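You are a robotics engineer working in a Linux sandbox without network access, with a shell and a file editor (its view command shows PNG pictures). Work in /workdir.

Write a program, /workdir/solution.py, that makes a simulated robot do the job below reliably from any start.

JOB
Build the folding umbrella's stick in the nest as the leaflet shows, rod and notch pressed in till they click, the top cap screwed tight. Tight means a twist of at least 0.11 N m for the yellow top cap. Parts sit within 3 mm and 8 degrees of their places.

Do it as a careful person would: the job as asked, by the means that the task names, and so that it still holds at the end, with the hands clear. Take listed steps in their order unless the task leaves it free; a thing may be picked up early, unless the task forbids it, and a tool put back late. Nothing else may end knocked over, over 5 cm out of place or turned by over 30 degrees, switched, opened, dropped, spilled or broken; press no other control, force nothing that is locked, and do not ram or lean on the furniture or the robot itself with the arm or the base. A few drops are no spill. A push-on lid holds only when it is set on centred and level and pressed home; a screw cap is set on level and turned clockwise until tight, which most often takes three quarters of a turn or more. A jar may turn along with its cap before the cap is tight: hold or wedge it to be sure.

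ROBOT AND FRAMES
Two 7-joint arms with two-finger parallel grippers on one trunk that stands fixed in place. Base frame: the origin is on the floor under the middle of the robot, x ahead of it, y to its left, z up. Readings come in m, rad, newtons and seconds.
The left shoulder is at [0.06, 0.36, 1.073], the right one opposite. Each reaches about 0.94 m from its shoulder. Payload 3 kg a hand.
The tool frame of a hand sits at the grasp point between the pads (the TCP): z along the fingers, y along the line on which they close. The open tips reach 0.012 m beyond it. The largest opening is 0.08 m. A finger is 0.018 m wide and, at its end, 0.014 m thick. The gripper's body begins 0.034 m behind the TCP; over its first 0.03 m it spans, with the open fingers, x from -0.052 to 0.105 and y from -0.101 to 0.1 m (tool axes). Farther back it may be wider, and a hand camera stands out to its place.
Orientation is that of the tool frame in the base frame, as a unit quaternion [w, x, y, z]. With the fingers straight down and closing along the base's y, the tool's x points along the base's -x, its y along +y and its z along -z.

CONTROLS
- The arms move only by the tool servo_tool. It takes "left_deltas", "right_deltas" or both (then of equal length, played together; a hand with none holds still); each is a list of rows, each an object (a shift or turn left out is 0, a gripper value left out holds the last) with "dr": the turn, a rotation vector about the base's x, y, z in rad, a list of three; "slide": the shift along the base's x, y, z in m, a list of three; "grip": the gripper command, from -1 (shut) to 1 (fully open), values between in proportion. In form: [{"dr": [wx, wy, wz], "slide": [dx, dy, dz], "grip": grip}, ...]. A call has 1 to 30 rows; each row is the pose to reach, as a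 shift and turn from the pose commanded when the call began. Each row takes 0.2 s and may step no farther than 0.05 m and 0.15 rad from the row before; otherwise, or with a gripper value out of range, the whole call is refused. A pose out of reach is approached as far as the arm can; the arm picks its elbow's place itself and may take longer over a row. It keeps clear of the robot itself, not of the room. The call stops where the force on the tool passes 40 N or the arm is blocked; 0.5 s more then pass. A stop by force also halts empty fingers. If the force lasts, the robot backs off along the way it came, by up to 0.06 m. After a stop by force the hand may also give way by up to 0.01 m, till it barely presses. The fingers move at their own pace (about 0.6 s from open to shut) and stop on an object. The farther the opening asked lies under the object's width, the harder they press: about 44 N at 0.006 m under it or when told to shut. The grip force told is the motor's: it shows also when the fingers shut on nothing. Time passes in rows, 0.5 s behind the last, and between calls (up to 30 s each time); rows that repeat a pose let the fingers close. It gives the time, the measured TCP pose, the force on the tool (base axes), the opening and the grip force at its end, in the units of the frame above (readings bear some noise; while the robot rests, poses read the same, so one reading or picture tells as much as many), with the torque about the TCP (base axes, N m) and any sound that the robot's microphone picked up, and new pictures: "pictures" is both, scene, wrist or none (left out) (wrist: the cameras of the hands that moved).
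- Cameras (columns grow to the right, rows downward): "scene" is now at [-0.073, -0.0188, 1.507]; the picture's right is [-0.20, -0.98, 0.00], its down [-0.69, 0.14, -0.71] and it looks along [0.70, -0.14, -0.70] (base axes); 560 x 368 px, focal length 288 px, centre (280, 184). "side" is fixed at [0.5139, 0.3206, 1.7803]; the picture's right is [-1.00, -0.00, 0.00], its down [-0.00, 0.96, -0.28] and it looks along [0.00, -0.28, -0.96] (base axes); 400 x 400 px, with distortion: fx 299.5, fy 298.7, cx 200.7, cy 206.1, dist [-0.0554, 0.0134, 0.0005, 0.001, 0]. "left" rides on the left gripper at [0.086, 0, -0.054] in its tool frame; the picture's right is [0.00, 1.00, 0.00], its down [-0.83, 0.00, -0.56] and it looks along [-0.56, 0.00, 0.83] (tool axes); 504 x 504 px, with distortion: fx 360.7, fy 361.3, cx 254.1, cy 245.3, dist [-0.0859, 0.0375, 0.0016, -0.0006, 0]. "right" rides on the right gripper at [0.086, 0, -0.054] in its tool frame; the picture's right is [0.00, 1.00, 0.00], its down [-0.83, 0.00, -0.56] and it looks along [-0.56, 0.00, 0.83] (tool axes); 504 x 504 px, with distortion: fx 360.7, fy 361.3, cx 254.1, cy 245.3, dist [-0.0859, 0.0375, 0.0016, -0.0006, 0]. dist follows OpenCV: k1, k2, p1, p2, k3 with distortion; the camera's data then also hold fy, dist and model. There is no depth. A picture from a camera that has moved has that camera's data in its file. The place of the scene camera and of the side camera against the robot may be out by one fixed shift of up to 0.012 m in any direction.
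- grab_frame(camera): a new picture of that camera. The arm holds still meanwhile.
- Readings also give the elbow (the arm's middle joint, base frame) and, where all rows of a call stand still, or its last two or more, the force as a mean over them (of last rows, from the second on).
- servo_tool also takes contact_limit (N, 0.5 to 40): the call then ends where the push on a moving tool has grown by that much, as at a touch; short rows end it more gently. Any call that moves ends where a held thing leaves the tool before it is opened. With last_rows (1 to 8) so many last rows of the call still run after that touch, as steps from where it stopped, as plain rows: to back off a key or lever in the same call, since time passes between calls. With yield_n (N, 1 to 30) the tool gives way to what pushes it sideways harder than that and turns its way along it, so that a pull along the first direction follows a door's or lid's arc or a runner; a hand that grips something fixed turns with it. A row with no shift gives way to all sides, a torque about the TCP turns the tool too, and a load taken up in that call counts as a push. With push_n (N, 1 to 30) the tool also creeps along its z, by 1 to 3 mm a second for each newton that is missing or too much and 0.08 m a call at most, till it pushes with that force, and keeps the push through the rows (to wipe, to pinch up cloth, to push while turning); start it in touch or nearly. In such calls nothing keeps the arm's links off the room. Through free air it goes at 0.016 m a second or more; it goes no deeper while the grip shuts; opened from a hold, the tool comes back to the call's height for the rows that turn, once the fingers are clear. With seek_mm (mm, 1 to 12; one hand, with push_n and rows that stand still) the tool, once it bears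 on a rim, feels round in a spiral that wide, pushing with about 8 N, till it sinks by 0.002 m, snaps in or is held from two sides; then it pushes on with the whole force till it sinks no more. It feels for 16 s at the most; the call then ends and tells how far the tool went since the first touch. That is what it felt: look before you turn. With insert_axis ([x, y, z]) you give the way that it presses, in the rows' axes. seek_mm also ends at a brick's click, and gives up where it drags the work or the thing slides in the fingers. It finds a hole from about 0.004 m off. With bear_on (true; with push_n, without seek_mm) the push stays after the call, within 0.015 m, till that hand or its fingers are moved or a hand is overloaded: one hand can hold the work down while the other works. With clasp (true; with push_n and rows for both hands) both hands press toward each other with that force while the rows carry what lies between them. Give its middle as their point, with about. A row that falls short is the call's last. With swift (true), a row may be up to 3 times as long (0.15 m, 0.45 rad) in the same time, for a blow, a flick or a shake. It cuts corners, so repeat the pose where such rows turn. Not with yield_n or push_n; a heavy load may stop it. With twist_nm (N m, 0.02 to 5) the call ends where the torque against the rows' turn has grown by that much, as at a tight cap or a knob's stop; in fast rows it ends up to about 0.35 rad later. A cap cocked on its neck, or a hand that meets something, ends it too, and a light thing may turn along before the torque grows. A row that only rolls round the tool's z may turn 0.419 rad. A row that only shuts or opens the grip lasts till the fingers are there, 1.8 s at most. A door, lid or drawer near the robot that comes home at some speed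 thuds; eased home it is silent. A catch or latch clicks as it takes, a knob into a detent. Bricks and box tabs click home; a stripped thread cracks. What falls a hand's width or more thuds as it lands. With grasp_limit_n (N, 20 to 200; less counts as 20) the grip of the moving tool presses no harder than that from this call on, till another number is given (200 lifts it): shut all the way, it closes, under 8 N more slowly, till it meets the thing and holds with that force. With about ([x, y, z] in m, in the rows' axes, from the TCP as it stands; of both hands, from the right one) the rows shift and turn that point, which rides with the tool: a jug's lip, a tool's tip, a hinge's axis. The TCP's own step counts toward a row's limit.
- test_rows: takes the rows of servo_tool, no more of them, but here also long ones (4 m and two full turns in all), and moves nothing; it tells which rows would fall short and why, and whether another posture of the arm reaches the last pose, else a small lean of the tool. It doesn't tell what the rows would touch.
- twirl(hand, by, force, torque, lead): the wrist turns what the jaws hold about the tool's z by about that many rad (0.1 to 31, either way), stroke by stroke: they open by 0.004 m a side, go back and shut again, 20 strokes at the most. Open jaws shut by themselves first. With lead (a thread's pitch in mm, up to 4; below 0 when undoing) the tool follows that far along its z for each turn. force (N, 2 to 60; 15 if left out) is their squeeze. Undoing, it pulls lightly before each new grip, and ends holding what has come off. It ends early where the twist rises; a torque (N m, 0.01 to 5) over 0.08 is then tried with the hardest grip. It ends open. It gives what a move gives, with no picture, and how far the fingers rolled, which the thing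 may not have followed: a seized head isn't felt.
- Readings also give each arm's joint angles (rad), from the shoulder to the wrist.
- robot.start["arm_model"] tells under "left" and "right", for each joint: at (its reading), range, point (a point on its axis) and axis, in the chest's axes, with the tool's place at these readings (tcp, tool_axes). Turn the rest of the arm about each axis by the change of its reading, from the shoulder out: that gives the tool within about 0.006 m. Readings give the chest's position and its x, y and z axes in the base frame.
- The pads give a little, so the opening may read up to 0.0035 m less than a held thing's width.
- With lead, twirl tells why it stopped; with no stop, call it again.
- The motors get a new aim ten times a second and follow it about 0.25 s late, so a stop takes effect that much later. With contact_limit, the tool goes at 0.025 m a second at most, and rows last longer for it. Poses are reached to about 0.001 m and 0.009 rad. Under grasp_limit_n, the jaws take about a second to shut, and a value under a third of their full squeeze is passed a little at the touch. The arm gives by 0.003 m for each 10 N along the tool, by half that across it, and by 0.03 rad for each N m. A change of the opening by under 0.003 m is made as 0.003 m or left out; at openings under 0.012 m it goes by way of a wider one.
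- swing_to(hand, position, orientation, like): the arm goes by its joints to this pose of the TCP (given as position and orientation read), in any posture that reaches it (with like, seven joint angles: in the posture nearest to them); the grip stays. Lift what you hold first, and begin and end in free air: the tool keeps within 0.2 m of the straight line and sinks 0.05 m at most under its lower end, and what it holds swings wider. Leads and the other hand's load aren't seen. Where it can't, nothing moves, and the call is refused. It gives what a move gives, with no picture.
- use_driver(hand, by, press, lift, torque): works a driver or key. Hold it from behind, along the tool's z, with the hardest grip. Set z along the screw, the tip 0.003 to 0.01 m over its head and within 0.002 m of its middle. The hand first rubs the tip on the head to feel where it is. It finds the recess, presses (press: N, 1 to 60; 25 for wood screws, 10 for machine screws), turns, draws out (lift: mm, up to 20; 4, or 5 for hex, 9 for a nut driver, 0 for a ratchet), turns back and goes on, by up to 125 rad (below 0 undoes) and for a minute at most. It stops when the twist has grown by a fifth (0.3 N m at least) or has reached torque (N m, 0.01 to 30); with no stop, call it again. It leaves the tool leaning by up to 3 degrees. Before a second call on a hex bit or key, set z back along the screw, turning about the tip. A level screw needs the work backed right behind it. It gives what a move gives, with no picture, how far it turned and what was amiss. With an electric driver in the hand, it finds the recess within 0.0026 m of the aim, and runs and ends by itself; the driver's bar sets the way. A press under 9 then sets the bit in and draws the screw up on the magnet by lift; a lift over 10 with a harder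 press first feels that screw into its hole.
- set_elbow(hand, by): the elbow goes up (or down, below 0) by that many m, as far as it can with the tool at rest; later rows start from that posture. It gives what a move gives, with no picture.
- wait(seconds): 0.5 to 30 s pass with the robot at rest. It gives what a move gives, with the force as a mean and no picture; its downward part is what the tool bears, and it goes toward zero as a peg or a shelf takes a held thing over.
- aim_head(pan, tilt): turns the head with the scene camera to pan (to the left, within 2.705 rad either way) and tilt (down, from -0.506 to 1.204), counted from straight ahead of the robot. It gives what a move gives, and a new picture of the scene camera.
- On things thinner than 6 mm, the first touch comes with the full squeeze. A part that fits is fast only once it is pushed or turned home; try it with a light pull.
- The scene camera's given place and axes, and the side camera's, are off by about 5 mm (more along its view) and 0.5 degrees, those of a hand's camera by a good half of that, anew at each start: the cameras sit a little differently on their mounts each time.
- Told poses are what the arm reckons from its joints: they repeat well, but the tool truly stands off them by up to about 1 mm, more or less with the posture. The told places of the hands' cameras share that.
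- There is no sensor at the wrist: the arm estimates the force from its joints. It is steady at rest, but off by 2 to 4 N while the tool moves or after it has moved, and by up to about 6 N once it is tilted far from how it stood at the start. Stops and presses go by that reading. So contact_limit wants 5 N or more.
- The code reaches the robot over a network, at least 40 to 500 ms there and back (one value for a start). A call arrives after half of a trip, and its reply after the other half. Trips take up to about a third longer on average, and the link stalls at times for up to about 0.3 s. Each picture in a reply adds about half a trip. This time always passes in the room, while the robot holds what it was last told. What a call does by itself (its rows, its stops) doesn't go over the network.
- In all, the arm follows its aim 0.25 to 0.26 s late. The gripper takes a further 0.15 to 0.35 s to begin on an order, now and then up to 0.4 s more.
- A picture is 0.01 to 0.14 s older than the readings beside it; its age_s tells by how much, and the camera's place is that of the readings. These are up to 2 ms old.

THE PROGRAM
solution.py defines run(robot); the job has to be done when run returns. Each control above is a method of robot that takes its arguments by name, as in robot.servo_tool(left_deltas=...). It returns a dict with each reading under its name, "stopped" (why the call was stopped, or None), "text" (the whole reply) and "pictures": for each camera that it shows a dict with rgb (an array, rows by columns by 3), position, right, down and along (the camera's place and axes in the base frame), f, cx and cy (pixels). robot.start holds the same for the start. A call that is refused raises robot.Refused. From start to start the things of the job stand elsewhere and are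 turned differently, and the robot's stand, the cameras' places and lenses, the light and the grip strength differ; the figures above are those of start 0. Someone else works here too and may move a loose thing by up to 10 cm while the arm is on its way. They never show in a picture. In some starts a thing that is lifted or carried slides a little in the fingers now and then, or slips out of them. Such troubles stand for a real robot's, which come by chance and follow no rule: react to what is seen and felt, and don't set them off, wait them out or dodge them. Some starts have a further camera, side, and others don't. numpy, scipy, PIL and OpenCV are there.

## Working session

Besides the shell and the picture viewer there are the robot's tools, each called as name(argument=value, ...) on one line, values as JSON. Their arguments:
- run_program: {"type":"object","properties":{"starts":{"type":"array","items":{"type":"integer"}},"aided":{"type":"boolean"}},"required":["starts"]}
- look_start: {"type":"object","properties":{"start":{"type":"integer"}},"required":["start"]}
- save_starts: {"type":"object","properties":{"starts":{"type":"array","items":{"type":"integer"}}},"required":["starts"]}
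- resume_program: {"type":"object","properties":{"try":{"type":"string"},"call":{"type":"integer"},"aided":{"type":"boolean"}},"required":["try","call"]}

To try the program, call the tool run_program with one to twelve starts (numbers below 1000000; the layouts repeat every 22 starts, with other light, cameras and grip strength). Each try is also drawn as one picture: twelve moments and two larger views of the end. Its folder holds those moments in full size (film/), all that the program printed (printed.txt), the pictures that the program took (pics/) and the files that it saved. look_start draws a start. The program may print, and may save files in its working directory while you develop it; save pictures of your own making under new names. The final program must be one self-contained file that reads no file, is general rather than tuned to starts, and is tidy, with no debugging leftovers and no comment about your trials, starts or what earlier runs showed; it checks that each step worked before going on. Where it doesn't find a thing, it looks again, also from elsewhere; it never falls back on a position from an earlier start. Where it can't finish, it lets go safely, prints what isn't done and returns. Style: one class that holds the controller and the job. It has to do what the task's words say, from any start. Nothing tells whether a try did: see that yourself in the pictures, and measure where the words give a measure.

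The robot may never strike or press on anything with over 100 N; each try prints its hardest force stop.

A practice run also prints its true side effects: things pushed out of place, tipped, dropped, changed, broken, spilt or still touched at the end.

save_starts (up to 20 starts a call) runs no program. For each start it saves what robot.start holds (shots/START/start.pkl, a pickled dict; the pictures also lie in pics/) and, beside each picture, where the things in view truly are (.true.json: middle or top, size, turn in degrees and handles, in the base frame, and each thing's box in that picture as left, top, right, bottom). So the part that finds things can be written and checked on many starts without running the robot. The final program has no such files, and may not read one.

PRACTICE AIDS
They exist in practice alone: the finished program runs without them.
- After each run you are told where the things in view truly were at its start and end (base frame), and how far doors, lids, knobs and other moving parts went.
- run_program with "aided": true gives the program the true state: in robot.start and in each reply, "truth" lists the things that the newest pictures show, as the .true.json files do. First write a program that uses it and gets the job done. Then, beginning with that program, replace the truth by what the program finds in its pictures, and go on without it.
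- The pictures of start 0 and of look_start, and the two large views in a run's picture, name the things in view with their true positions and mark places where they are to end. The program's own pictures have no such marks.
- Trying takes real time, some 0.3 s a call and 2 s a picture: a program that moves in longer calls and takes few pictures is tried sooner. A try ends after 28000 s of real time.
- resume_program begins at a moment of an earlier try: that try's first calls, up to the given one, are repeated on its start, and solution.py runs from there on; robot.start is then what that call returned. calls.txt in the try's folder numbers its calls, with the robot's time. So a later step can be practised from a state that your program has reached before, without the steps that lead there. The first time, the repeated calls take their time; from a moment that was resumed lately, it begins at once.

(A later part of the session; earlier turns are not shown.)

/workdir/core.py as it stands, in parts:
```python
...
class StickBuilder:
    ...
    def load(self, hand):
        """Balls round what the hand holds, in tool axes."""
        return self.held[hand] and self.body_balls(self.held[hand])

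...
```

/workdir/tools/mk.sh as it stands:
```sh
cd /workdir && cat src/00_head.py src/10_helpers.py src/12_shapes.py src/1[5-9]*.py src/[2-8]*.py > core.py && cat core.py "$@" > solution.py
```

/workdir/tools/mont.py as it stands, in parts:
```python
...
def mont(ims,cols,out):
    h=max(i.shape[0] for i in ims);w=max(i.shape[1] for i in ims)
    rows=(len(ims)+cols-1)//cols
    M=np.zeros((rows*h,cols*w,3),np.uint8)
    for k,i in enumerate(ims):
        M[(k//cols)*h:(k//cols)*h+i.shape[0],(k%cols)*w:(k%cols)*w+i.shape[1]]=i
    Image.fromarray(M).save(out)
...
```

```bash
cd /workdir && cat src/20_arm.py src/30_move.py
```

```text
    # ---------------------------------------------------------------- model of the arms

    def read_arm_model(self, hand):
        """The arm's joints and its camera's mount, in the base frame."""
        told = self.state["arm_model"][hand]
        chest, chest_axes = np.array(self.state["chest position"]), np.array(self.state["chest axes"])
        limits = np.array(told["range"], float)
        limits[3, 0] = 0.52  # the arm is at full stretch here; the elbow is not to pass it
        axis = unit(np.array(told["axis"]) @ chest_axes)
        tool = np.array(told["tool_axes"]) @ chest_axes
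        picture = self.state["pictures"].get(hand) or self.robot.grab_frame(camera=hand)["pictures"][hand]
        p, R = self.pose(hand)
        return Record(at=np.array(told["at"]), low=limits[:, 0], high=limits[:, 1], axis=axis,
                      cross=np.array([np.cross(np.eye(3), a) for a in axis]),
                      point=np.array(told["point"]) @ chest_axes + chest,
                      tcp=np.array(told["tcp"]) @ chest_axes + chest, tool=axes_from(tool[2], tool[1]),
                      eye=(picture["position"] - p) @ R, eye_error=np.zeros(3),
                      eye_axes=R.T @ axes_from(picture["along"], picture["down"]))

    def chain(self, hand, q):
        """Joint points, joint axes, TCP and tool axes for rows of joint angles."""
        arm = self.arms[hand]
        R, shift = np.tile(np.eye(3), (len(q), 1, 1)), 0.0
        points, axes = [], []
        for j, K in enumerate(arm.cross):
            points.append(R @ arm.point[j] + shift)
            axes.append(R @ arm.axis[j])
            angle = (q[:, j] - arm.at[j])[:, None, None]
            R = R @ (np.eye(3) + np.sin(angle) * K + (1 - np.cos(angle)) * (K @ K))
            shift = points[-1] - R @ arm.point[j]
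        return np.stack(points, 1), np.stack(axes, 1), R @ arm.tcp + shift, R @ arm.tool

    def first_guess(self, hand, p, R):
        """Elbow-up postures toward tool poses, with the last joint turned to suit."""
        arm = self.arms[hand]
        wrist = p - 0.2 * R[:, :, 2] - arm.point[0]
        q = np.tile([0.0, 0.3, 0.0, 1.8, 0.0, 1.05, 0.0], (len(p), 1))
        q[:, 0] = np.arctan2(wrist[:, 1], wrist[:, 0]) * -SIDE[hand]
        rest = np.swapaxes(self.chain(hand, q)[3], 1, 2) @ R
        roll = -SIDE[hand] * np.arctan2(rest[:, 1, 0] - rest[:, 0, 1], rest[:, 0, 0] + rest[:, 1, 1])
        middle = (arm.low[6] + arm.high[6]) / 2
        q[:, 6] = (roll - middle + np.pi) % (2 * np.pi) - np.pi + middle
        return np.clip(q, arm.low, arm.high)

    def solve(self, hand, p, R, q=None):
        """Postures for rows of tool poses, and their strain (infinite where a pose isn't reached).

        With postures q to begin from, the joints move as little as they can, as under servo_tool.
        """
        arm = self.arms[hand]
        free = q is None
        q = self.first_guess(hand, p, R) if free else np.broadcast_to(q, (len(p), 7))
        middle, half = (arm.low + arm.high) / 2, (arm.high - arm.low) / 2
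        for left in range(45 if free else 16, -1, -1):
            points, axes, tcp, tool = self.chain(hand, q)
            miss = np.hstack([p - tcp, 0.2 * turn_between(tool, R)])
            J = np.concatenate([np.cross(axes, tcp[:, None] - points), 0.2 * axes], 2).transpose(0, 2, 1)
            if left:
                inverse = np.linalg.solve(J @ J.transpose(0, 2, 1) + 1e-4 * np.eye(6), J).transpose(0, 2, 1)
                pull = np.zeros_like(q)
                if free and left > 10:
                    pull = -0.5 * ((q - middle) / half) ** 7 - q * [0, 0, 0.12, 0, 0.03, 0, 0]
                    pull[:, 3] = 0
                step = pull + rotated(inverse, miss - rotated(J, pull))
                step /= np.maximum(1, np.abs(step).max(1, keepdims=True) / 0.3)
                q = np.clip(q + step, arm.low, arm.high)
        room = np.minimum(q - arm.low, arm.high - q)
        strain = np.sum(np.maximum(0, 1 - room / 0.45) ** 2, 1) * 3 + 0.1 * np.abs(q[:, 2])
        strain += np.maximum(0, 1 - np.linalg.svd(J, compute_uv=False)[:, -1] / 0.05) ** 2 * 2
        return q, np.where((np.linalg.norm(miss, axis=1) < 0.001) & (room.min(1) > 0.04), strain, np.inf)

    def arm_balls(self, hand, points, axes):
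        """Balls round upper arm, forearm and wrist: centres for each posture, and radii."""
        shoulder, elbow, wrist, flange = points[:, 1], points[:, 3], points[:, 5], points[:, 6]
        fore, bulge, tool = (-SIDE[hand] * axes[:, j] for j in (4, 5, 6))  # the left arm is mirrored
        cover = [((shoulder + elbow) / 2, 0.09), (elbow, 0.10), (wrist - 0.29 * fore, 0.085),
                 (wrist - 0.21 * fore, 0.07), (wrist - 0.14 * fore + 0.06 * bulge, 0.06),
                 (wrist - 0.07 * fore + 0.08 * bulge, 0.055), (wrist + 0.075 * bulge, 0.068), (wrist, 0.065),
                 (flange - 0.04 * tool, 0.055), (flange, 0.058), (flange + 0.04 * tool, 0.052)]
        return np.stack([centre for centre, _ in cover], 1), np.array([radius for _, radius in cover])

    def arm_as_obstacle(self, hand, q=None, opening=None):
        """An arm as balls, as it stands or in a given posture."""
        points, axes, tcp, tool = self.chain(hand, np.array([self.joints(hand) if q is None else q]))
        centres, radii = self.arm_balls(hand, points, axes)
        boxes = hand_boxes(self.opening(hand) if opening is None else opening)
        skin = np.vstack([box_skin(box, 0.015) for box in boxes])
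        return np.vstack([balls(centres[0], radii + 0.01), balls(skin @ tool[0].T + tcp[0], 0.003)])

    def hand_clearance(self, p, R, opening, world, load=None):
        """Free room round the hand, and round the balls of its load, for rows of tool poses."""
        boxes = hand_boxes(opening)
        middle, half = (boxes[:, 0:6:2] + boxes[:, 1:6:2]) / 2, (boxes[:, 1:6:2] - boxes[:, 0:6:2]) / 2
        lowest = p[:, 2:] + R[:, 2] @ middle.T - np.abs(R[:, 2]) @ half.T - boxes[:, 6]
        room = np.minimum(lowest.min(1) - self.bench, 0.06)
        pose, ball = np.nonzero(cdist(p - 0.04 * R[:, :, 2], world[:, :3]) - world[:, 3] < 0.2)
        near = np.einsum("nij,ni->nj", R[pose], world[ball, :3] - p[pose])
        gap = np.full(len(near), np.inf)
        for centre, size, margin in zip(middle, half, boxes[:, 6]):
            out = np.abs(near - centre) - size
            inside = np.minimum(np.maximum(np.maximum(out[:, 0], out[:, 1]), out[:, 2]), 0)
            out = np.maximum(out, 0)
            gap = np.minimum(gap, np.sqrt(np.einsum("ni,ni->n", out, out)) + inside - margin)
        if load is not None:
            gap = np.minimum(gap, (cdist(near, load[:, :3]) - load[:, 3]).min(1, initial=np.inf))
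            room = np.minimum(room, (p[:, 2:] + R[:, 2] @ load[:, :3].T - load[:, 3]).min(1) - self.bench)
        np.minimum.at(room, pose, gap - world[ball, 3])
        return room

    def clearance(self, hand, q, opening, world, load=None):
        """Free room round the whole arm for rows of joint angles."""
        points, axes, tcp, tool = self.chain(hand, q)
        centres, radii = self.arm_balls(hand, points, axes)
        gap = (cdist(centres.reshape(-1, 3), world[:, :3]) - world[:, 3]).min(1).reshape(len(q), -1)
        gap = np.minimum(gap, centres[:, :, 2] - self.bench) - radii
        trunk = np.minimum(tcp[:, 0], centres[:, 6:, 0].min(1)) - 0.24
        return np.minimum(np.minimum(gap.min(1), trunk), self.hand_clearance(tcp, tool, opening, world, load))

    # ---------------------------------------------------------------- moves

    def world(self, hand, without=(), other_arm=True):
        """Balls round all that this hand has to keep clear of."""
        known = [self.body_balls(body) for name, body in self.bodies.items() if name not in without]
        if other_arm:
            known.append(self.arm_as_obstacle(OTHER[hand]))
        return np.vstack([self.fixtures] + known)

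    def load(self, hand):
        """Balls round what the hand holds, in tool axes."""
        return self.held[hand] and self.body_balls(self.held[hand])

    def shift(self, hand, slide=np.zeros(3), twist=np.zeros(3), step=0.02, opening=None, **options):
        """Shifts and turns the tool along a straight line from where it was last sent."""
        count = max(np.linalg.norm(slide) / step, np.linalg.norm(twist) / 0.1)
        count = int(np.clip(np.ceil(count), 1, 29))
        shares = [(i + 1) / count for i in range(count)] + [1.0]
        rows = [{"slide": (share * slide).tolist(), "dr": (share * twist).tolist()} for share in shares]
        if opening is not None:
            rows[0]["grip"] = float(np.clip(2 * opening / WIDE_OPEN - 1, -1, 1))
        return self.call("servo_tool", **{hand + "_deltas": rows}, **options)

    def glide(self, hand, p, R=None, **options):
        """Goes straight to a pose."""
        now, axes = self.pose(hand)
        return self.shift(hand, p - now, np.zeros(3) if R is None else turn_between(axes, R), **options)

    def set_fingers(self, hand, opening):
        return self.shift(hand, opening=opening)

    def lifted(self, hand, q):
        """A posture and others with the tool higher and higher above it."""
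        _, _, tcp, tool = self.chain(hand, q[None])
        rise = np.array([0.04, 0.09, 0.15, 0.22, 0.30])
        inward = unit((self.arms[hand].point[0] - tcp[0]) * [1, 1, 0])
        p = tcp + np.outer(rise, Z) + np.outer(np.maximum(rise - 0.1, 0) * 0.4, inward)
        return [q, *self.solve(hand, p, np.repeat(tool, len(p), 0), q)[0]]

    def route(self, hand, goal):
        """The shortest of some chains of postures that leads to the goal with room to spare."""
        world, load, opening, start = self.world(hand), self.load(hand), self.opening(hand), self.joints(hand)
        ups, downs = self.lifted(hand, start), self.lifted(hand, goal)
        ends = self.clearance(hand, np.array([start, goal]), opening, world, load)
        end_points = self.chain(hand, np.array([start, goal]))[2]
        checked = {}

        def spare(a, b):
            key = a.tobytes() + b.tobytes()
            if key not in checked:
                q = a + np.outer(spaced(0, 1, 0.035 / max(np.abs((b - a) * JOINT_LEVER).max(), 0.035)), b - a)
                away = cdist(self.chain(hand, q)[2], end_points)
                wanted = np.minimum((ends - 0.002 + 0.12 * away).min(1), 0.025)
                checked[key] = np.min(self.clearance(hand, q, opening, world, load) - wanted)
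            return checked[key]

        chains = [[start, up, *middle, down, goal] for middle in ([], [self.rest_posture(hand)])
                  for up in ups for down in downs]
        chains.sort(key=lambda chain: np.linalg.norm(np.diff(chain, axis=0) * JOINT_LEVER, axis=1).sum())
        for slack in (0.0, 0.008):
            for chain in chains:
                legs = [(a, b) for a, b in zip(chain, chain[1:]) if a is not b]
                if all(spare(a, b) >= -slack for a, b in legs):
                    return legs
        raise Trouble(f"the {hand} arm has no clear way")

    def travel(self, hand, goal):
        """Takes the arm to a posture, in swings short enough to stay on the checked way."""
        for a, b in self.route(hand, goal):
            reach = np.abs((b - a) * JOINT_LEVER).max()
            if reach < 0.005:
                continue
            for share in spaced(0, 1, 0.7 / reach)[1:]:
                q = a + share * (b - a)
                _, _, tcp, tool = self.chain(hand, q[None])
                x, y, z, w = Rotation.from_matrix(tool[0]).as_quat().tolist()
                try:
                    reply = self.call("swing_to", hand=hand, position=tcp[0].tolist(), orientation=[w, x, y, z],
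                                      like=q.tolist())
                except self.robot.Refused:
                    reply = self.glide(hand, tcp[0], tool[0], step=0.04)
                if reply["stopped"]:
                    raise Trouble(f"the {hand} arm was stopped: {reply['stopped']}")

    def rest_posture(self, hand):
        p = np.array([[0.44, 0.42 * SIDE[hand], 1.10]])
        return self.solve(hand, p, axes_from(-Z, bearing(np.pi / 2 + 0.6))[None])[0][0]

    def park(self, hand):
        if np.linalg.norm(self.pose(hand)[0] - self.chain(hand, self.rest_posture(hand)[None])[2][0]) > 0.02:
            self.travel(hand, self.rest_posture(hand))

    def aim_camera(self, hand, eyes, target, rolls=12, price=0.0, margin=0.02, world=None):
        """The cheapest clear posture that looks at the target from one of the places, and its cost."""
        arm = self.arms[hand]
        index, roll = grid(np.arange(len(eyes)), np.arange(rolls) * 2 * np.pi / rolls)
        camera = axes_from((target - eyes)[index], -Z + 0.01 * X) @ turn(np.outer(roll, Z))
        R = camera @ arm.eye_axes.T
        p = eyes[index] - R @ arm.eye
        world = self.world(hand) if world is None else world
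        keep = np.flatnonzero((R[:, 2, 2] < 0.1) & (self.hand_clearance(p, R, WIDE_OPEN, world) > margin))
        if not len(keep):
            return None, np.inf
        q, cost = self.solve(hand, p[keep], R[keep])
        cost += np.broadcast_to(price, len(eyes))[index[keep]]
        cost += 0.25 * np.linalg.norm((q - self.joints(hand)) * JOINT_LEVER, axis=1)
        cost[self.clearance(hand, q, WIDE_OPEN, world) < margin] = np.inf
        return q[np.argmin(cost)], cost.min()
```

```bash
cd /workdir && cat src/40_see.py && cat tools/off.py tools/data.py tools/dbg.py tools/collect.py
```

```text
    # ---------------------------------------------------------------- seeing

    def photograph(self, *hands):
        """New views from these hands' cameras."""
        still = {hand + "_deltas": [{"slide": [0.0, 0.0, 0.0]}] for hand in hands}
        pictures = self.call("servo_tool", pictures="wrist", **still)["pictures"]
        return [self.view(hand, pictures.get(hand) or self.robot.grab_frame(camera=hand)["pictures"][hand])
                for hand in hands]

    def view(self, hand, picture):
        """A picture with its camera's pose, its gradients and the hands that may hide things in it."""
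        arm, (p, R) = self.arms[hand], self.pose(hand)
        smooth = cv2.GaussianBlur(np.asarray(picture["rgb"], np.float32), (0, 0), 0.7)
        slopes = [cv2.Sobel(smooth, -1, dx, 1 - dx) / 8 for dx in (1, 0)]
        return Record(hand=hand, p=p + R @ (arm.eye + arm.eye_error), R=R @ arm.eye_axes, offset=np.zeros(2),
                      focal=np.array([picture["f"], picture.get("fy", picture["f"])]),
                      centre=np.array([picture["cx"], picture["cy"]]), lens=picture.get("dist", np.zeros(5)),
                      size=np.array(smooth.shape[1::-1]), rgb=smooth, slopes=slopes, colours=None,
                      grain=2.0 * np.median(np.linalg.norm(slopes[0], axis=2)) + 1.5,
                      hands=[(*self.pose(h), self.opening(h)) for h in OTHER])

    @staticmethod
    def project(view, points):
        """Pixels of points; far outside the picture for those behind or beside the camera."""
        local = (points - view.p) @ view.R
        xy = np.clip(local[..., :2] / np.maximum(local[..., 2:], 1e-3), -1.2, 1.2)
        x, y = xy[..., 0], xy[..., 1]
        k1, k2, p1, p2, k3 = view.lens
        rr = x * x + y * y
        radial = 1 + rr * (k1 + rr * (k2 + rr * k3))
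        bent = np.stack([x * radial + 2 * p1 * x * y + p2 * (rr + 2 * x * x),
                         y * radial + p1 * (rr + 2 * y * y) + 2 * p2 * x * y], -1)
        return np.where(local[..., 2:] > 0.01, bent * view.focal + view.centre + view.offset, -1e3)

    @staticmethod
    def sample(image, pixels):
        """The image's values at rows of pixels."""
        flat = np.asarray(pixels, np.float32).reshape(-1, 2)
        padded = np.resize(flat, (len(flat) // 512 + 1, 512, 2))
        values = cv2.remap(image, padded, None, cv2.INTER_LINEAR, borderMode=cv2.BORDER_REPLICATE)
        return values.reshape(-1, *image.shape[2:])[:len(flat)].reshape(*pixels.shape[:-1], *image.shape[2:])

    def visible(self, view, points, things=(), hands=True):
        """Which points lie in the picture, with no hand and none of the things in front."""
        pixels = self.project(view, points)
        seen = np.all((pixels > 2) & (pixels < view.size - 3), 1)
        for thing in things:
            start, way = (points - thing.p) @ thing.R, (view.p - points) @ thing.R + 1e-9
            nearest = -np.sum(start[:, :2] * way[:, :2], 1) / np.sum(way[:, :2] ** 2, 1)
            for r0, z0, r1, z1 in thing.shape.bands:
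                a, b = (z0 + 0.05 * MM - start[:, 2]) / way[:, 2], (z1 - 0.05 * MM - start[:, 2]) / way[:, 2]
                enter, leave = np.maximum(np.minimum(a, b), 0), np.minimum(np.maximum(a, b), 1)
                passing = start + way * np.minimum(np.maximum(nearest, enter), leave)[:, None]
                radius = np.interp(passing[:, 2], [z0, z1], [r0, r1])
                seen &= (leave <= enter) | (np.hypot(passing[:, 0], passing[:, 1]) > radius - 0.05 * MM)
        for p, R, opening in view.hands if hands else ():
            start, way = (points - p) @ R, (view.p - points) @ R + 1e-9
            for box in hand_boxes(opening):
                low, high = box[0:6:2] - [MM, 0, MM], box[1:6:2] + [MM, 0, MM]
                eye = (view.p - p) @ R
                if np.any((eye < low - 0.02) | (eye > high + 0.02)):
                    a, b = (low - start) / way, (high - start) / way
                    seen &= np.minimum(np.maximum(a, b).min(1), 1) < np.maximum(np.minimum(a, b).max(1), 0)
        return seen

    def outline(self, view, thing, others=()):
        """The body's edges as the view should show them: points, pixels, normals and weights."""
        eye = (view.p - thing.p) @ thing.R
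        marks = [thing.shape.marks]
        for r0, z0, r1, z1 in thing.shape.bands:
            graze = (r0 + (eye[2] - z0) * (r1 - r0) / (z1 - z0)) / max(np.hypot(*eye[:2]), 1e-6)
            if z1 - z0 > 2 * MM and abs(graze) < 1:
                for side in bearing(np.arctan2(eye[1], eye[0]) + np.arccos(graze) * np.array([1, -1])):
                    marks.append(line_marks(np.array([r0 * side + z0 * Z, r1 * side + z1 * Z]), 1.5 * MM))
        marks = np.vstack(marks)
        points, steps = marks[:, :3] @ thing.R.T + thing.p, marks[:, 3:] @ thing.R.T
        seen = self.visible(view, points, [thing, *others], thing.name != "pads")
        points, steps = points[seen], steps[seen]
        pixels = self.project(view, points)
        along = self.project(view, points + steps / 2) - self.project(view, points - steps / 2) + 1e-9
        weight = np.minimum(np.linalg.norm(along, axis=1) / 3, 1)
        return points, pixels, unit(along) @ [[0, 1], [-1, 0]], weight

    def edges_near(self, view, pixels, normals, reach):
        """The strongest few edges across each point's normal: their distances and strengths."""
        steps = np.arange(-np.ceil(reach), np.ceil(reach) + 0.1, 0.5)
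        places = pixels[:, None] + steps[:, None] * normals[:, None]
        dx, dy = (self.sample(slope, places) for slope in view.slopes)
        nx, ny = normals[:, None, :1], normals[:, None, 1:]
        across, along = np.sum((dx * nx + dy * ny) ** 2, 2), np.sum((dy * nx - dx * ny) ** 2, 2)
        before, here, after = across[:, :-2], across[:, 1:-1], across[:, 2:]
        strength = here / (here + 4 * along[:, 1:-1] + view.grain ** 2) * ((here > before) & (here >= after))
        distance = steps[1:-1] + 0.25 * (before - after) / np.minimum(before - 2 * here + after, -1e-9)
        best = np.argsort(-strength, 1)[:, :int(3 + reach // 4)]
        strength = np.take_along_axis(strength, best, 1)
        return np.where(strength > 0, np.take_along_axis(distance, best, 1), 0), strength

    def fit(self, thing, views, ways, slack=0.0, others=(), search=True):
        """Lays a body's outline over the edges in the views.

        The pose may be off in the given ways, and each picture by about slack pixels. The result
        also tells the share of the outline that lies on edges (support), the doubt left in the
        pose (covariance of shift and turn about the middle) and each picture's offset.
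        """
        views = [Record(**vars(view)) for view in views]
        slack = np.broadcast_to(slack, len(views))
        size = len(ways) + 2 * len(views)
        total = np.zeros(size)
        for widths in ([2.5, 1.8, 1.2], [1.4, 1.0, 0.8], [0.9, 0.8, 0.8]):
            rough, middle = widths[0] > 2 and search, on_axis(thing, 0.5)
            slope, found, strength, weight = self.edge_terms(thing, views, ways, slack, others, rough)
            tries = self.likely_steps(slope, found, strength, weight) if rough else np.zeros((1, size))
            for width in np.repeat(widths, 2):
                miss = (tries @ slope.T)[:, :, None] - found
                pull = strength * np.exp(-0.5 * (miss / width) ** 2)
                worth = np.log1p(pull.max(2) / 0.15) @ weight - 2 * np.sum((total + tries) ** 2, 1)
                share = pull * (weight / (pull.sum(2) + 0.15))[:, :, None]
                normal = (slope.T * share.sum(2)[:, None]) @ slope + np.eye(size)
                tries = rotated(np.linalg.inv(normal), np.sum(share * found, 2) @ slope - total)
            best = np.argmax(worth)
            total += tries[best]
            change = tries[best, :len(ways)] @ ways
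            spin = turn(change[3:])
            thing = body(thing.name, middle + change[:3] + spin @ (thing.p - middle), R=spin @ thing.R)
            for view, pixels, step in zip(views, slack, tries[best, len(ways):].reshape(-1, 2)):
                view.offset = view.offset + pixels * step
        thing.support = pull[best].max(1) @ weight / (weight.sum() + 5)
        thing.doubt = ways.T @ np.linalg.inv(normal[best])[:len(ways), :len(ways)] @ ways
        thing.offsets = [view.offset for view in views]
        return thing

    def edge_terms(self, thing, views, ways, slack, others, wide):
        """For all outline points: how each unknown moves it along its normal, and the edges near it."""
        terms = []
        for k, view in enumerate(views):
            points, pixels, normals, weight = self.outline(view, thing, others)
            moves = ways[:, None, :3] + np.cross(ways[:, None, 3:], points - on_axis(thing, 0.5))
            slope = np.zeros((len(points), len(ways) + 2 * len(views)))
            slope[:, :len(ways)] = np.sum((self.project(view, points + 0.01 * moves) - pixels) * normals, 2).T * 100
            slope[:, len(ways) + 2 * k:len(ways) + 2 * k + 2] = slack[k] * normals
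            terms.append((view, pixels, normals, slope, weight))
        slope = np.vstack([term[3] for term in terms])
        reach = np.clip(2.5 * np.linalg.norm(slope, axis=1).max(initial=0) + 3, 5, 45) if wide else 5
        edges = [self.edges_near(view, pixels, normals, reach) for view, pixels, normals, _, _ in terms]
        found, strength = (np.vstack(column) for column in zip(*edges))
        return slope, found, strength, np.concatenate([term[4] for term in terms])

    def likely_steps(self, slope, found, strength, weight):
        """A few changes of the unknowns that bring much of the outline near to edges."""
        some = np.arange(0, len(slope), 1 + len(slope) // 250)
        scale = np.arange(-60.0, 61.0)
        tries = self.random.normal(size=(3000, slope.shape[1])) * self.random.uniform(0.3, 1.3, (3000, 1))
        for width, keep in ((3.0, 40), (2.0, 10)):
            near = strength[some, :, None] * np.exp(-0.5 * ((scale - found[some, :, None]) / width) ** 2)
            table = np.log1p(near.max(1) / 0.15) * weight[some, None] * len(slope) / max(len(some), 1)
            moved = np.clip(np.rint(tries @ slope[some].T), -60, 60).astype(int) + 60
            worth = table[np.arange(len(some)), moved].sum(1) - 2 * np.sum(tries ** 2, 1)
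            best = tries[np.argsort(-worth)[:keep]]
            jitter = np.minimum(2.5 / (np.abs(slope).max(0, initial=0) + 1e-9), 0.5)
            tries = np.repeat(best, 50, 0) + jitter * self.random.normal(size=(50 * keep, slope.shape[1]))
        return np.vstack([np.zeros(slope.shape[1]), best])

    def calibrate(self, hand, views):
        """Finds how the camera sits on its mount from where it shows the open pads."""
        errors = []
        for view in views:
            p, R, _ = view.hands[list(OTHER).index(hand)]
            pads = self.fit(body("pads", p, R=R), [view], freedom(R.T * 3.5 * MM))
            errors.append((pads.support, (p - pads.p) @ R))
        good = [error for support, error in errors if support > max(errors, key=lambda e: e[0])[0] - 0.1]
        self.arms[hand].eye_error = self.arms[hand].eye_error + np.median(good, 0)
        for view in views:
            view.p = view.p + view.hands[list(OTHER).index(hand)][1] @ np.median(good, 0)
        return errors
import sys,time; sys.path.insert(0,'/workdir/tools'); sys.path.insert(0,'/workdir')
from data import *
from core import *
np.set_printoptions(suppress=True,linewidth=200,precision=2)
NAMES={'handle':'yellow handle','runner':'blue runner','notch':'grey notch','cap':'yellow top cap','rod':'thin inner rod','silver tube':'silver tube','black tube':'black tube','rosette':'white rosette','nest':'handle nest','board':'stick parts board','leaflet':'stick leaflet'}
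def setup(n,cal=True):
    d=load(n); b=StickBuilder(Record(start=d['start'])); b.bench=.72
    V=[]
    for s in d['shots']:
        b.state.update(s['state']); v=b.view(s['hand'],s['pic']); v.tag=s['tag']; v.truth={t['name']:t for t in s['truth']}; V.append(v)
    if cal:
        for h in OTHER:
            vs=[v for v in V if v.hand==h]; b.calibrate(h,[v for v in vs if v.tag=='survey'])
            for v in vs:
                if v.tag!='survey': v.p=v.p+v.hands[list(OTHER).index(h)][1]@b.arms[h].eye_error
    return d,b,V
def draw(b,v,things,c=None,mm=36,size=300,offsets=None):
    v=Record(**vars(v))
    if offsets is not None: v.offset=offsets
    if c is None: s=size/v.size[0]; u=v.size/2-.5
    else:
        u=b.project(v,np.array(c)); s=size/2/(mm/1000/((c-v.p)@v.R[:,2])*v.focal[0])
    M=np.array([[s,0,size/2-s*u[0]],[0,s,size/2-s*u[1]]])
    im=cv2.warpAffine((255*(v.rgb/255)**.8).astype(np.uint8),M,(size,size),flags=cv2.INTER_CUBIC)
    for t in things:
        _,px,_,_=b.outline(v,t,[o for o in things if o is not t])
        for x in px@M[:,:2].T+M[:,2]: cv2.circle(im,(int(x[0]*16),int(x[1]*16)),12,(255,0,0),-1,cv2.LINE_AA,4)
    return im
import pickle,glob,sys,re,numpy as np,cv2
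sys.path.insert(0,'/workdir/tools')
from mont import mont
def load(start):
    f=sorted(glob.glob(f'/workdir/runs/*_start{start}/data.pkl'))[-1]
    return pickle.load(open(f,'rb'))
def starts():
    return sorted({int(re.search(r'start(\d+)/',f).group(1)) for f in glob.glob('/workdir/runs/*/data.pkl')})


import pickle, time
_LOG = open('log.txt', 'w')
def log(*a):
    print(*[np.round(x, 4) if isinstance(x, (np.ndarray, float)) else x for x in a], file=_LOG, flush=True)

class Dev(StickBuilder):
    def snap(self, hand, tag):
        r = self.call("servo_tool", pictures="wrist", **{hand + "_deltas": [{"slide": [0.0, 0.0, 0.0]}]})
        self.shots.append(dict(tag=tag, hand=hand, pic=r['pictures'][hand], truth=r.get('truth'),
                               state={k: v for k, v in self.state.items() if k not in ('pictures', 'truth', 'text', 'arm_model')}))
        self.T.update({t['name']: t for t in r['truth']})
    def body_balls(self, b): return b
def run(robot):
    b = Dev(robot); b.shots = []; b.bench = 0.99
    T = b.T = {t['name']: t for t in robot.start['truth']}
    try:
        for h in OTHER: b.glide(h, b.pose(h)[0] * [1, 1, 0] + [0, 0, 1.09], step=0.04)
        b.park('right')
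        for h, eyes in (('left', [(0.58, 0.02), (0.66, 0.24)]), ('right', [(0.72, -0.08), (0.56, -0.18), (0.68, -0.32)])):
            for x, y in eyes:
                q, c = b.aim_camera(h, np.array([[x, y, 1.14]]), np.array([0.70, y * 0.85, 0.72]))
                b.travel(h, q); b.snap(h, 'survey')
            b.park(h)
        b.bench = 0.72
        lf = np.array(T['stick leaflet']['centre'])
        P = np.column_stack(grid(spaced(-.09, .09, .02), spaced(-.2, .2, .02), spaced(-.12, .125, .02)))
        P = P[(P[:, 0] > -.0965 + (P[:, 2] + .133) / .265 * .134) & (P[:, 0] < .0965 - (P[:, 2] + .133) / .265 * .059)]
        b.fixtures = balls(P + lf, 0.03)
        b.bodies['post'] = balls(np.array(T['handle nest']['centre']) + [0.19, -0.46, 0] + np.outer(spaced(0, .09, .01), Z), 0.03)
        for n in ('thin inner rod', 'silver tube', 'black tube'):
            b.bodies[n] = balls(np.array(T[n]['centre']) + np.outer(spaced(-.06, .055, .01), Z), 0.008)
        for n in ('handle nest', 'yellow handle', 'blue runner', 'grey notch', 'yellow top cap'):
            c = np.array(T[n]['centre'])
            h = 'left' if c[1] > 0.0 else 'right'
            b.park(OTHER[h]); used = []
            for k in range(3):
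                c = np.array(T[n]['centre'])
                az, el, d = grid(np.radians(np.arange(0, 360, 30)), np.radians([40, 52, 64]), [0.18, 0.25])
                dirs = bearing(az, el)
                price = (d - 0.18) * 10 + np.abs(el - 0.9) + sum(4 * np.maximum(0, 1 - angle_between(dirs, u) / 1.0) for u in used)
                q, cost = b.aim_camera(h, c + dirs * d[:, None], c, price=price)
                b.travel(h, q); b.snap(h, n); log(h, n, cost, q)
                used.append(unit(b.shots[-1]['pic']['position'] - c))
        for n, top in (('thin inner rod', 0.852), ('silver tube', 0.836), ('black tube', 0.842), ('white rosette', 0.746)):
            p = np.array([*T[n]['centre'][:2], top + 0.05])
            h = 'left' if p[1] > 0.0 else 'right'
            b.park(OTHER[h])
            R = axes_from(-Z, bearing(b.random.uniform(0, 6.28, 16) + p[0] * 100))
            q, cost = b.solve(h, np.tile(p, (16, 1)), R)
            cost[b.clearance(h, q, 0.08, b.world(h)) < 0.012] = np.inf
            if np.isfinite(cost.min()):
                b.travel(h, q[np.argmax(cost < cost.min() + 0.2)]); b.snap(h, n)
    finally:
        pickle.dump(dict(shots=b.shots, start=dict(robot.start), T=T), open('data.pkl', 'wb'))
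```

```bash
cd /workdir; ls runs; ls shots | head -30; cat tools/mont.py
```

```text
003_start0
004_start0
004_start3
004_start6
005_start0
006_start0
007_start0
008_start0
009_start0
010_start0
011_start0
012_start0
013_start0
014_start1
014_start2
014_start4
015_start12
015_start14
015_start15
015_start19
015_start20
015_start3
015_start5
015_start6
015_start7
015_start9
0
1
10
11
12
13
14
15
16
17
18
19
2
20
21
22
23
3
4
44
5
6
7
8
9
import pickle,json,sys,numpy as np,cv2,glob
from PIL import Image
def mont(ims,cols,out):
    h=max(i.shape[0] for i in ims);w=max(i.shape[1] for i in ims)
    rows=(len(ims)+cols-1)//cols
    M=np.zeros((rows*h,cols*w,3),np.uint8)
    for k,i in enumerate(ims):
        M[(k//cols)*h:(k//cols)*h+i.shape[0],(k%cols)*w:(k%cols)*w+i.shape[1]]=i
    Image.fromarray(M).save(out)
if __name__=='__main__':
    cam=sys.argv[1]; ids=[int(a) for a in sys.argv[3:]]
    ims=[]
    for i in ids:
        s=pickle.load(open(f'shots/{i}/start.pkl','rb'))
        im=s['pictures'][cam]['rgb'].copy()
        cv2.putText(im,str(i),(5,20),0,0.7,(255,0,0),2)
        ims.append(im)
    mont(ims,3,sys.argv[2])
```

View /workdir/start0/pics/000_scene.png

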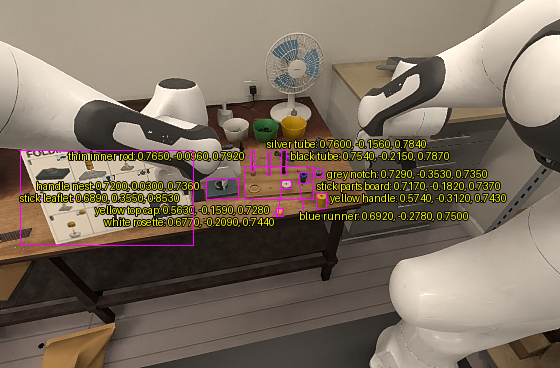

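```bash
cd /workdir && sh tools/mk.sh && cat > /tmp/a.py <<'E'
import sys; sys.path.insert(0,'/workdir/tools')
from off import *
d=load(4)
ims=[s['pic']['rgb'] for s in d['shots'] if s['tag']=='survey']
ims.append(d['start']['pictures']['scene']['rgb'][:, 28:532])
mont(ims,3,'v/a.png')
for k,t in d['T'].items(): print(k,{a:b for a,b in t.items() if a not in('name','box')})
E
python /tmp/a.py
```

```text
yellow handle {'centre': [0.794, -0.01, 0.743], 'size': [0.032, 0.032, 0.046], 'yaw': -28.0, 'tilt': 0, 'foot_top_z': [0.72, 0.766]}
silver tube {'centre': [0.723, -0.011, 0.784], 'size': [0.013, 0.014, 0.104], 'yaw': -89.0, 'tilt': 0, 'foot_top_z': [0.732, 0.836]}
black tube {'centre': [0.724, -0.071, 0.787], 'size': [0.017, 0.018, 0.11], 'yaw': -89.0, 'tilt': 0, 'foot_top_z': [0.732, 0.842]}
blue runner {'centre': [0.663, -0.185, 0.733], 'size': [0.031, 0.031, 0.036], 'yaw': 91.0, 'tilt': 78, 'foot_top_z': [0.715, 0.752]}
white rosette {'centre': [0.646, -0.072, 0.744], 'size': [0.038, 0.038, 0.004], 'yaw': -89.0, 'tilt': 0, 'foot_top_z': [0.742, 0.746]}
thin inner rod {'centre': [0.722, 0.049, 0.792], 'size': [0.007, 0.007, 0.12], 'yaw': -89.0, 'tilt': 0, 'foot_top_z': [0.732, 0.852]}
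grey notch {'centre': [0.641, 0.118, 0.732], 'size': [0.031, 0.031, 0.03], 'yaw': 109.0, 'tilt': 138, 'foot_top_z': [0.707, 0.758]}
yellow top cap {'centre': [0.567, -0.045, 0.728], 'size': [0.025, 0.025, 0.017], 'yaw': -26.0, 'tilt': 0, 'foot_top_z': [0.72, 0.737]}
handle nest {'centre': [0.72, 0.18, 0.736], 'size': [0.11, 0.09, 0.032], 'yaw': -90.0, 'tilt': 0, 'foot_top_z': [0.72, 0.752]}
stick parts board {'centre': [0.683, -0.041, 0.737], 'size': [0.25, 0.15, 0.034], 'yaw': -89.0, 'tilt': 0, 'foot_top_z': [0.72, 0.754]}
stick leaflet {'centre': [0.681, 0.5, 0.853], 'size': [0.42, 0.193, 0.265], 'yaw': -88.0, 'tilt': 0, 'foot_top_z': [0.72, 0.985]}
handle of the blue end nippers {'centre': [0.854, -0.093, 0.725], 'moves': 'turns', 'axis': [0.0, 0.0, -1.0], 'pivot': [0.885, -0.07, 0.725], 'now': 15.0, 'shut_open': [0.0, 15.0]}
blue end nippers {'centre': [0.872, -0.1, 0.725], 'size': [0.1, 0.029, 0.01], 'yaw': -118.0, 'tilt': 0, 'foot_top_z': [0.72, 0.73]}
stretcher {'centre': [0.896, 0.335, 0.721], 'moves': 'turns', 'axis': [0.0, 0.0, 1.0], 'pivot': [0.896, 0.441, 0.721], 'now': 0.0, 'shut_open': [0.0, 165.0]}
single notch {'centre': [0.905, 0.125, 0.726], 'size': [0.024, 0.024, 0.013], 'yaw': -75.0, 'tilt': 0, 'foot_top_z': [0.72, 0.733]}
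umbrella rib {'centre': [0.825, 0.483, 0.721], 'size': [0.537, 0.004, 0.003], 'yaw': -90.0, 'tilt': 0, 'foot_top_z': [0.72, 0.723]}
```

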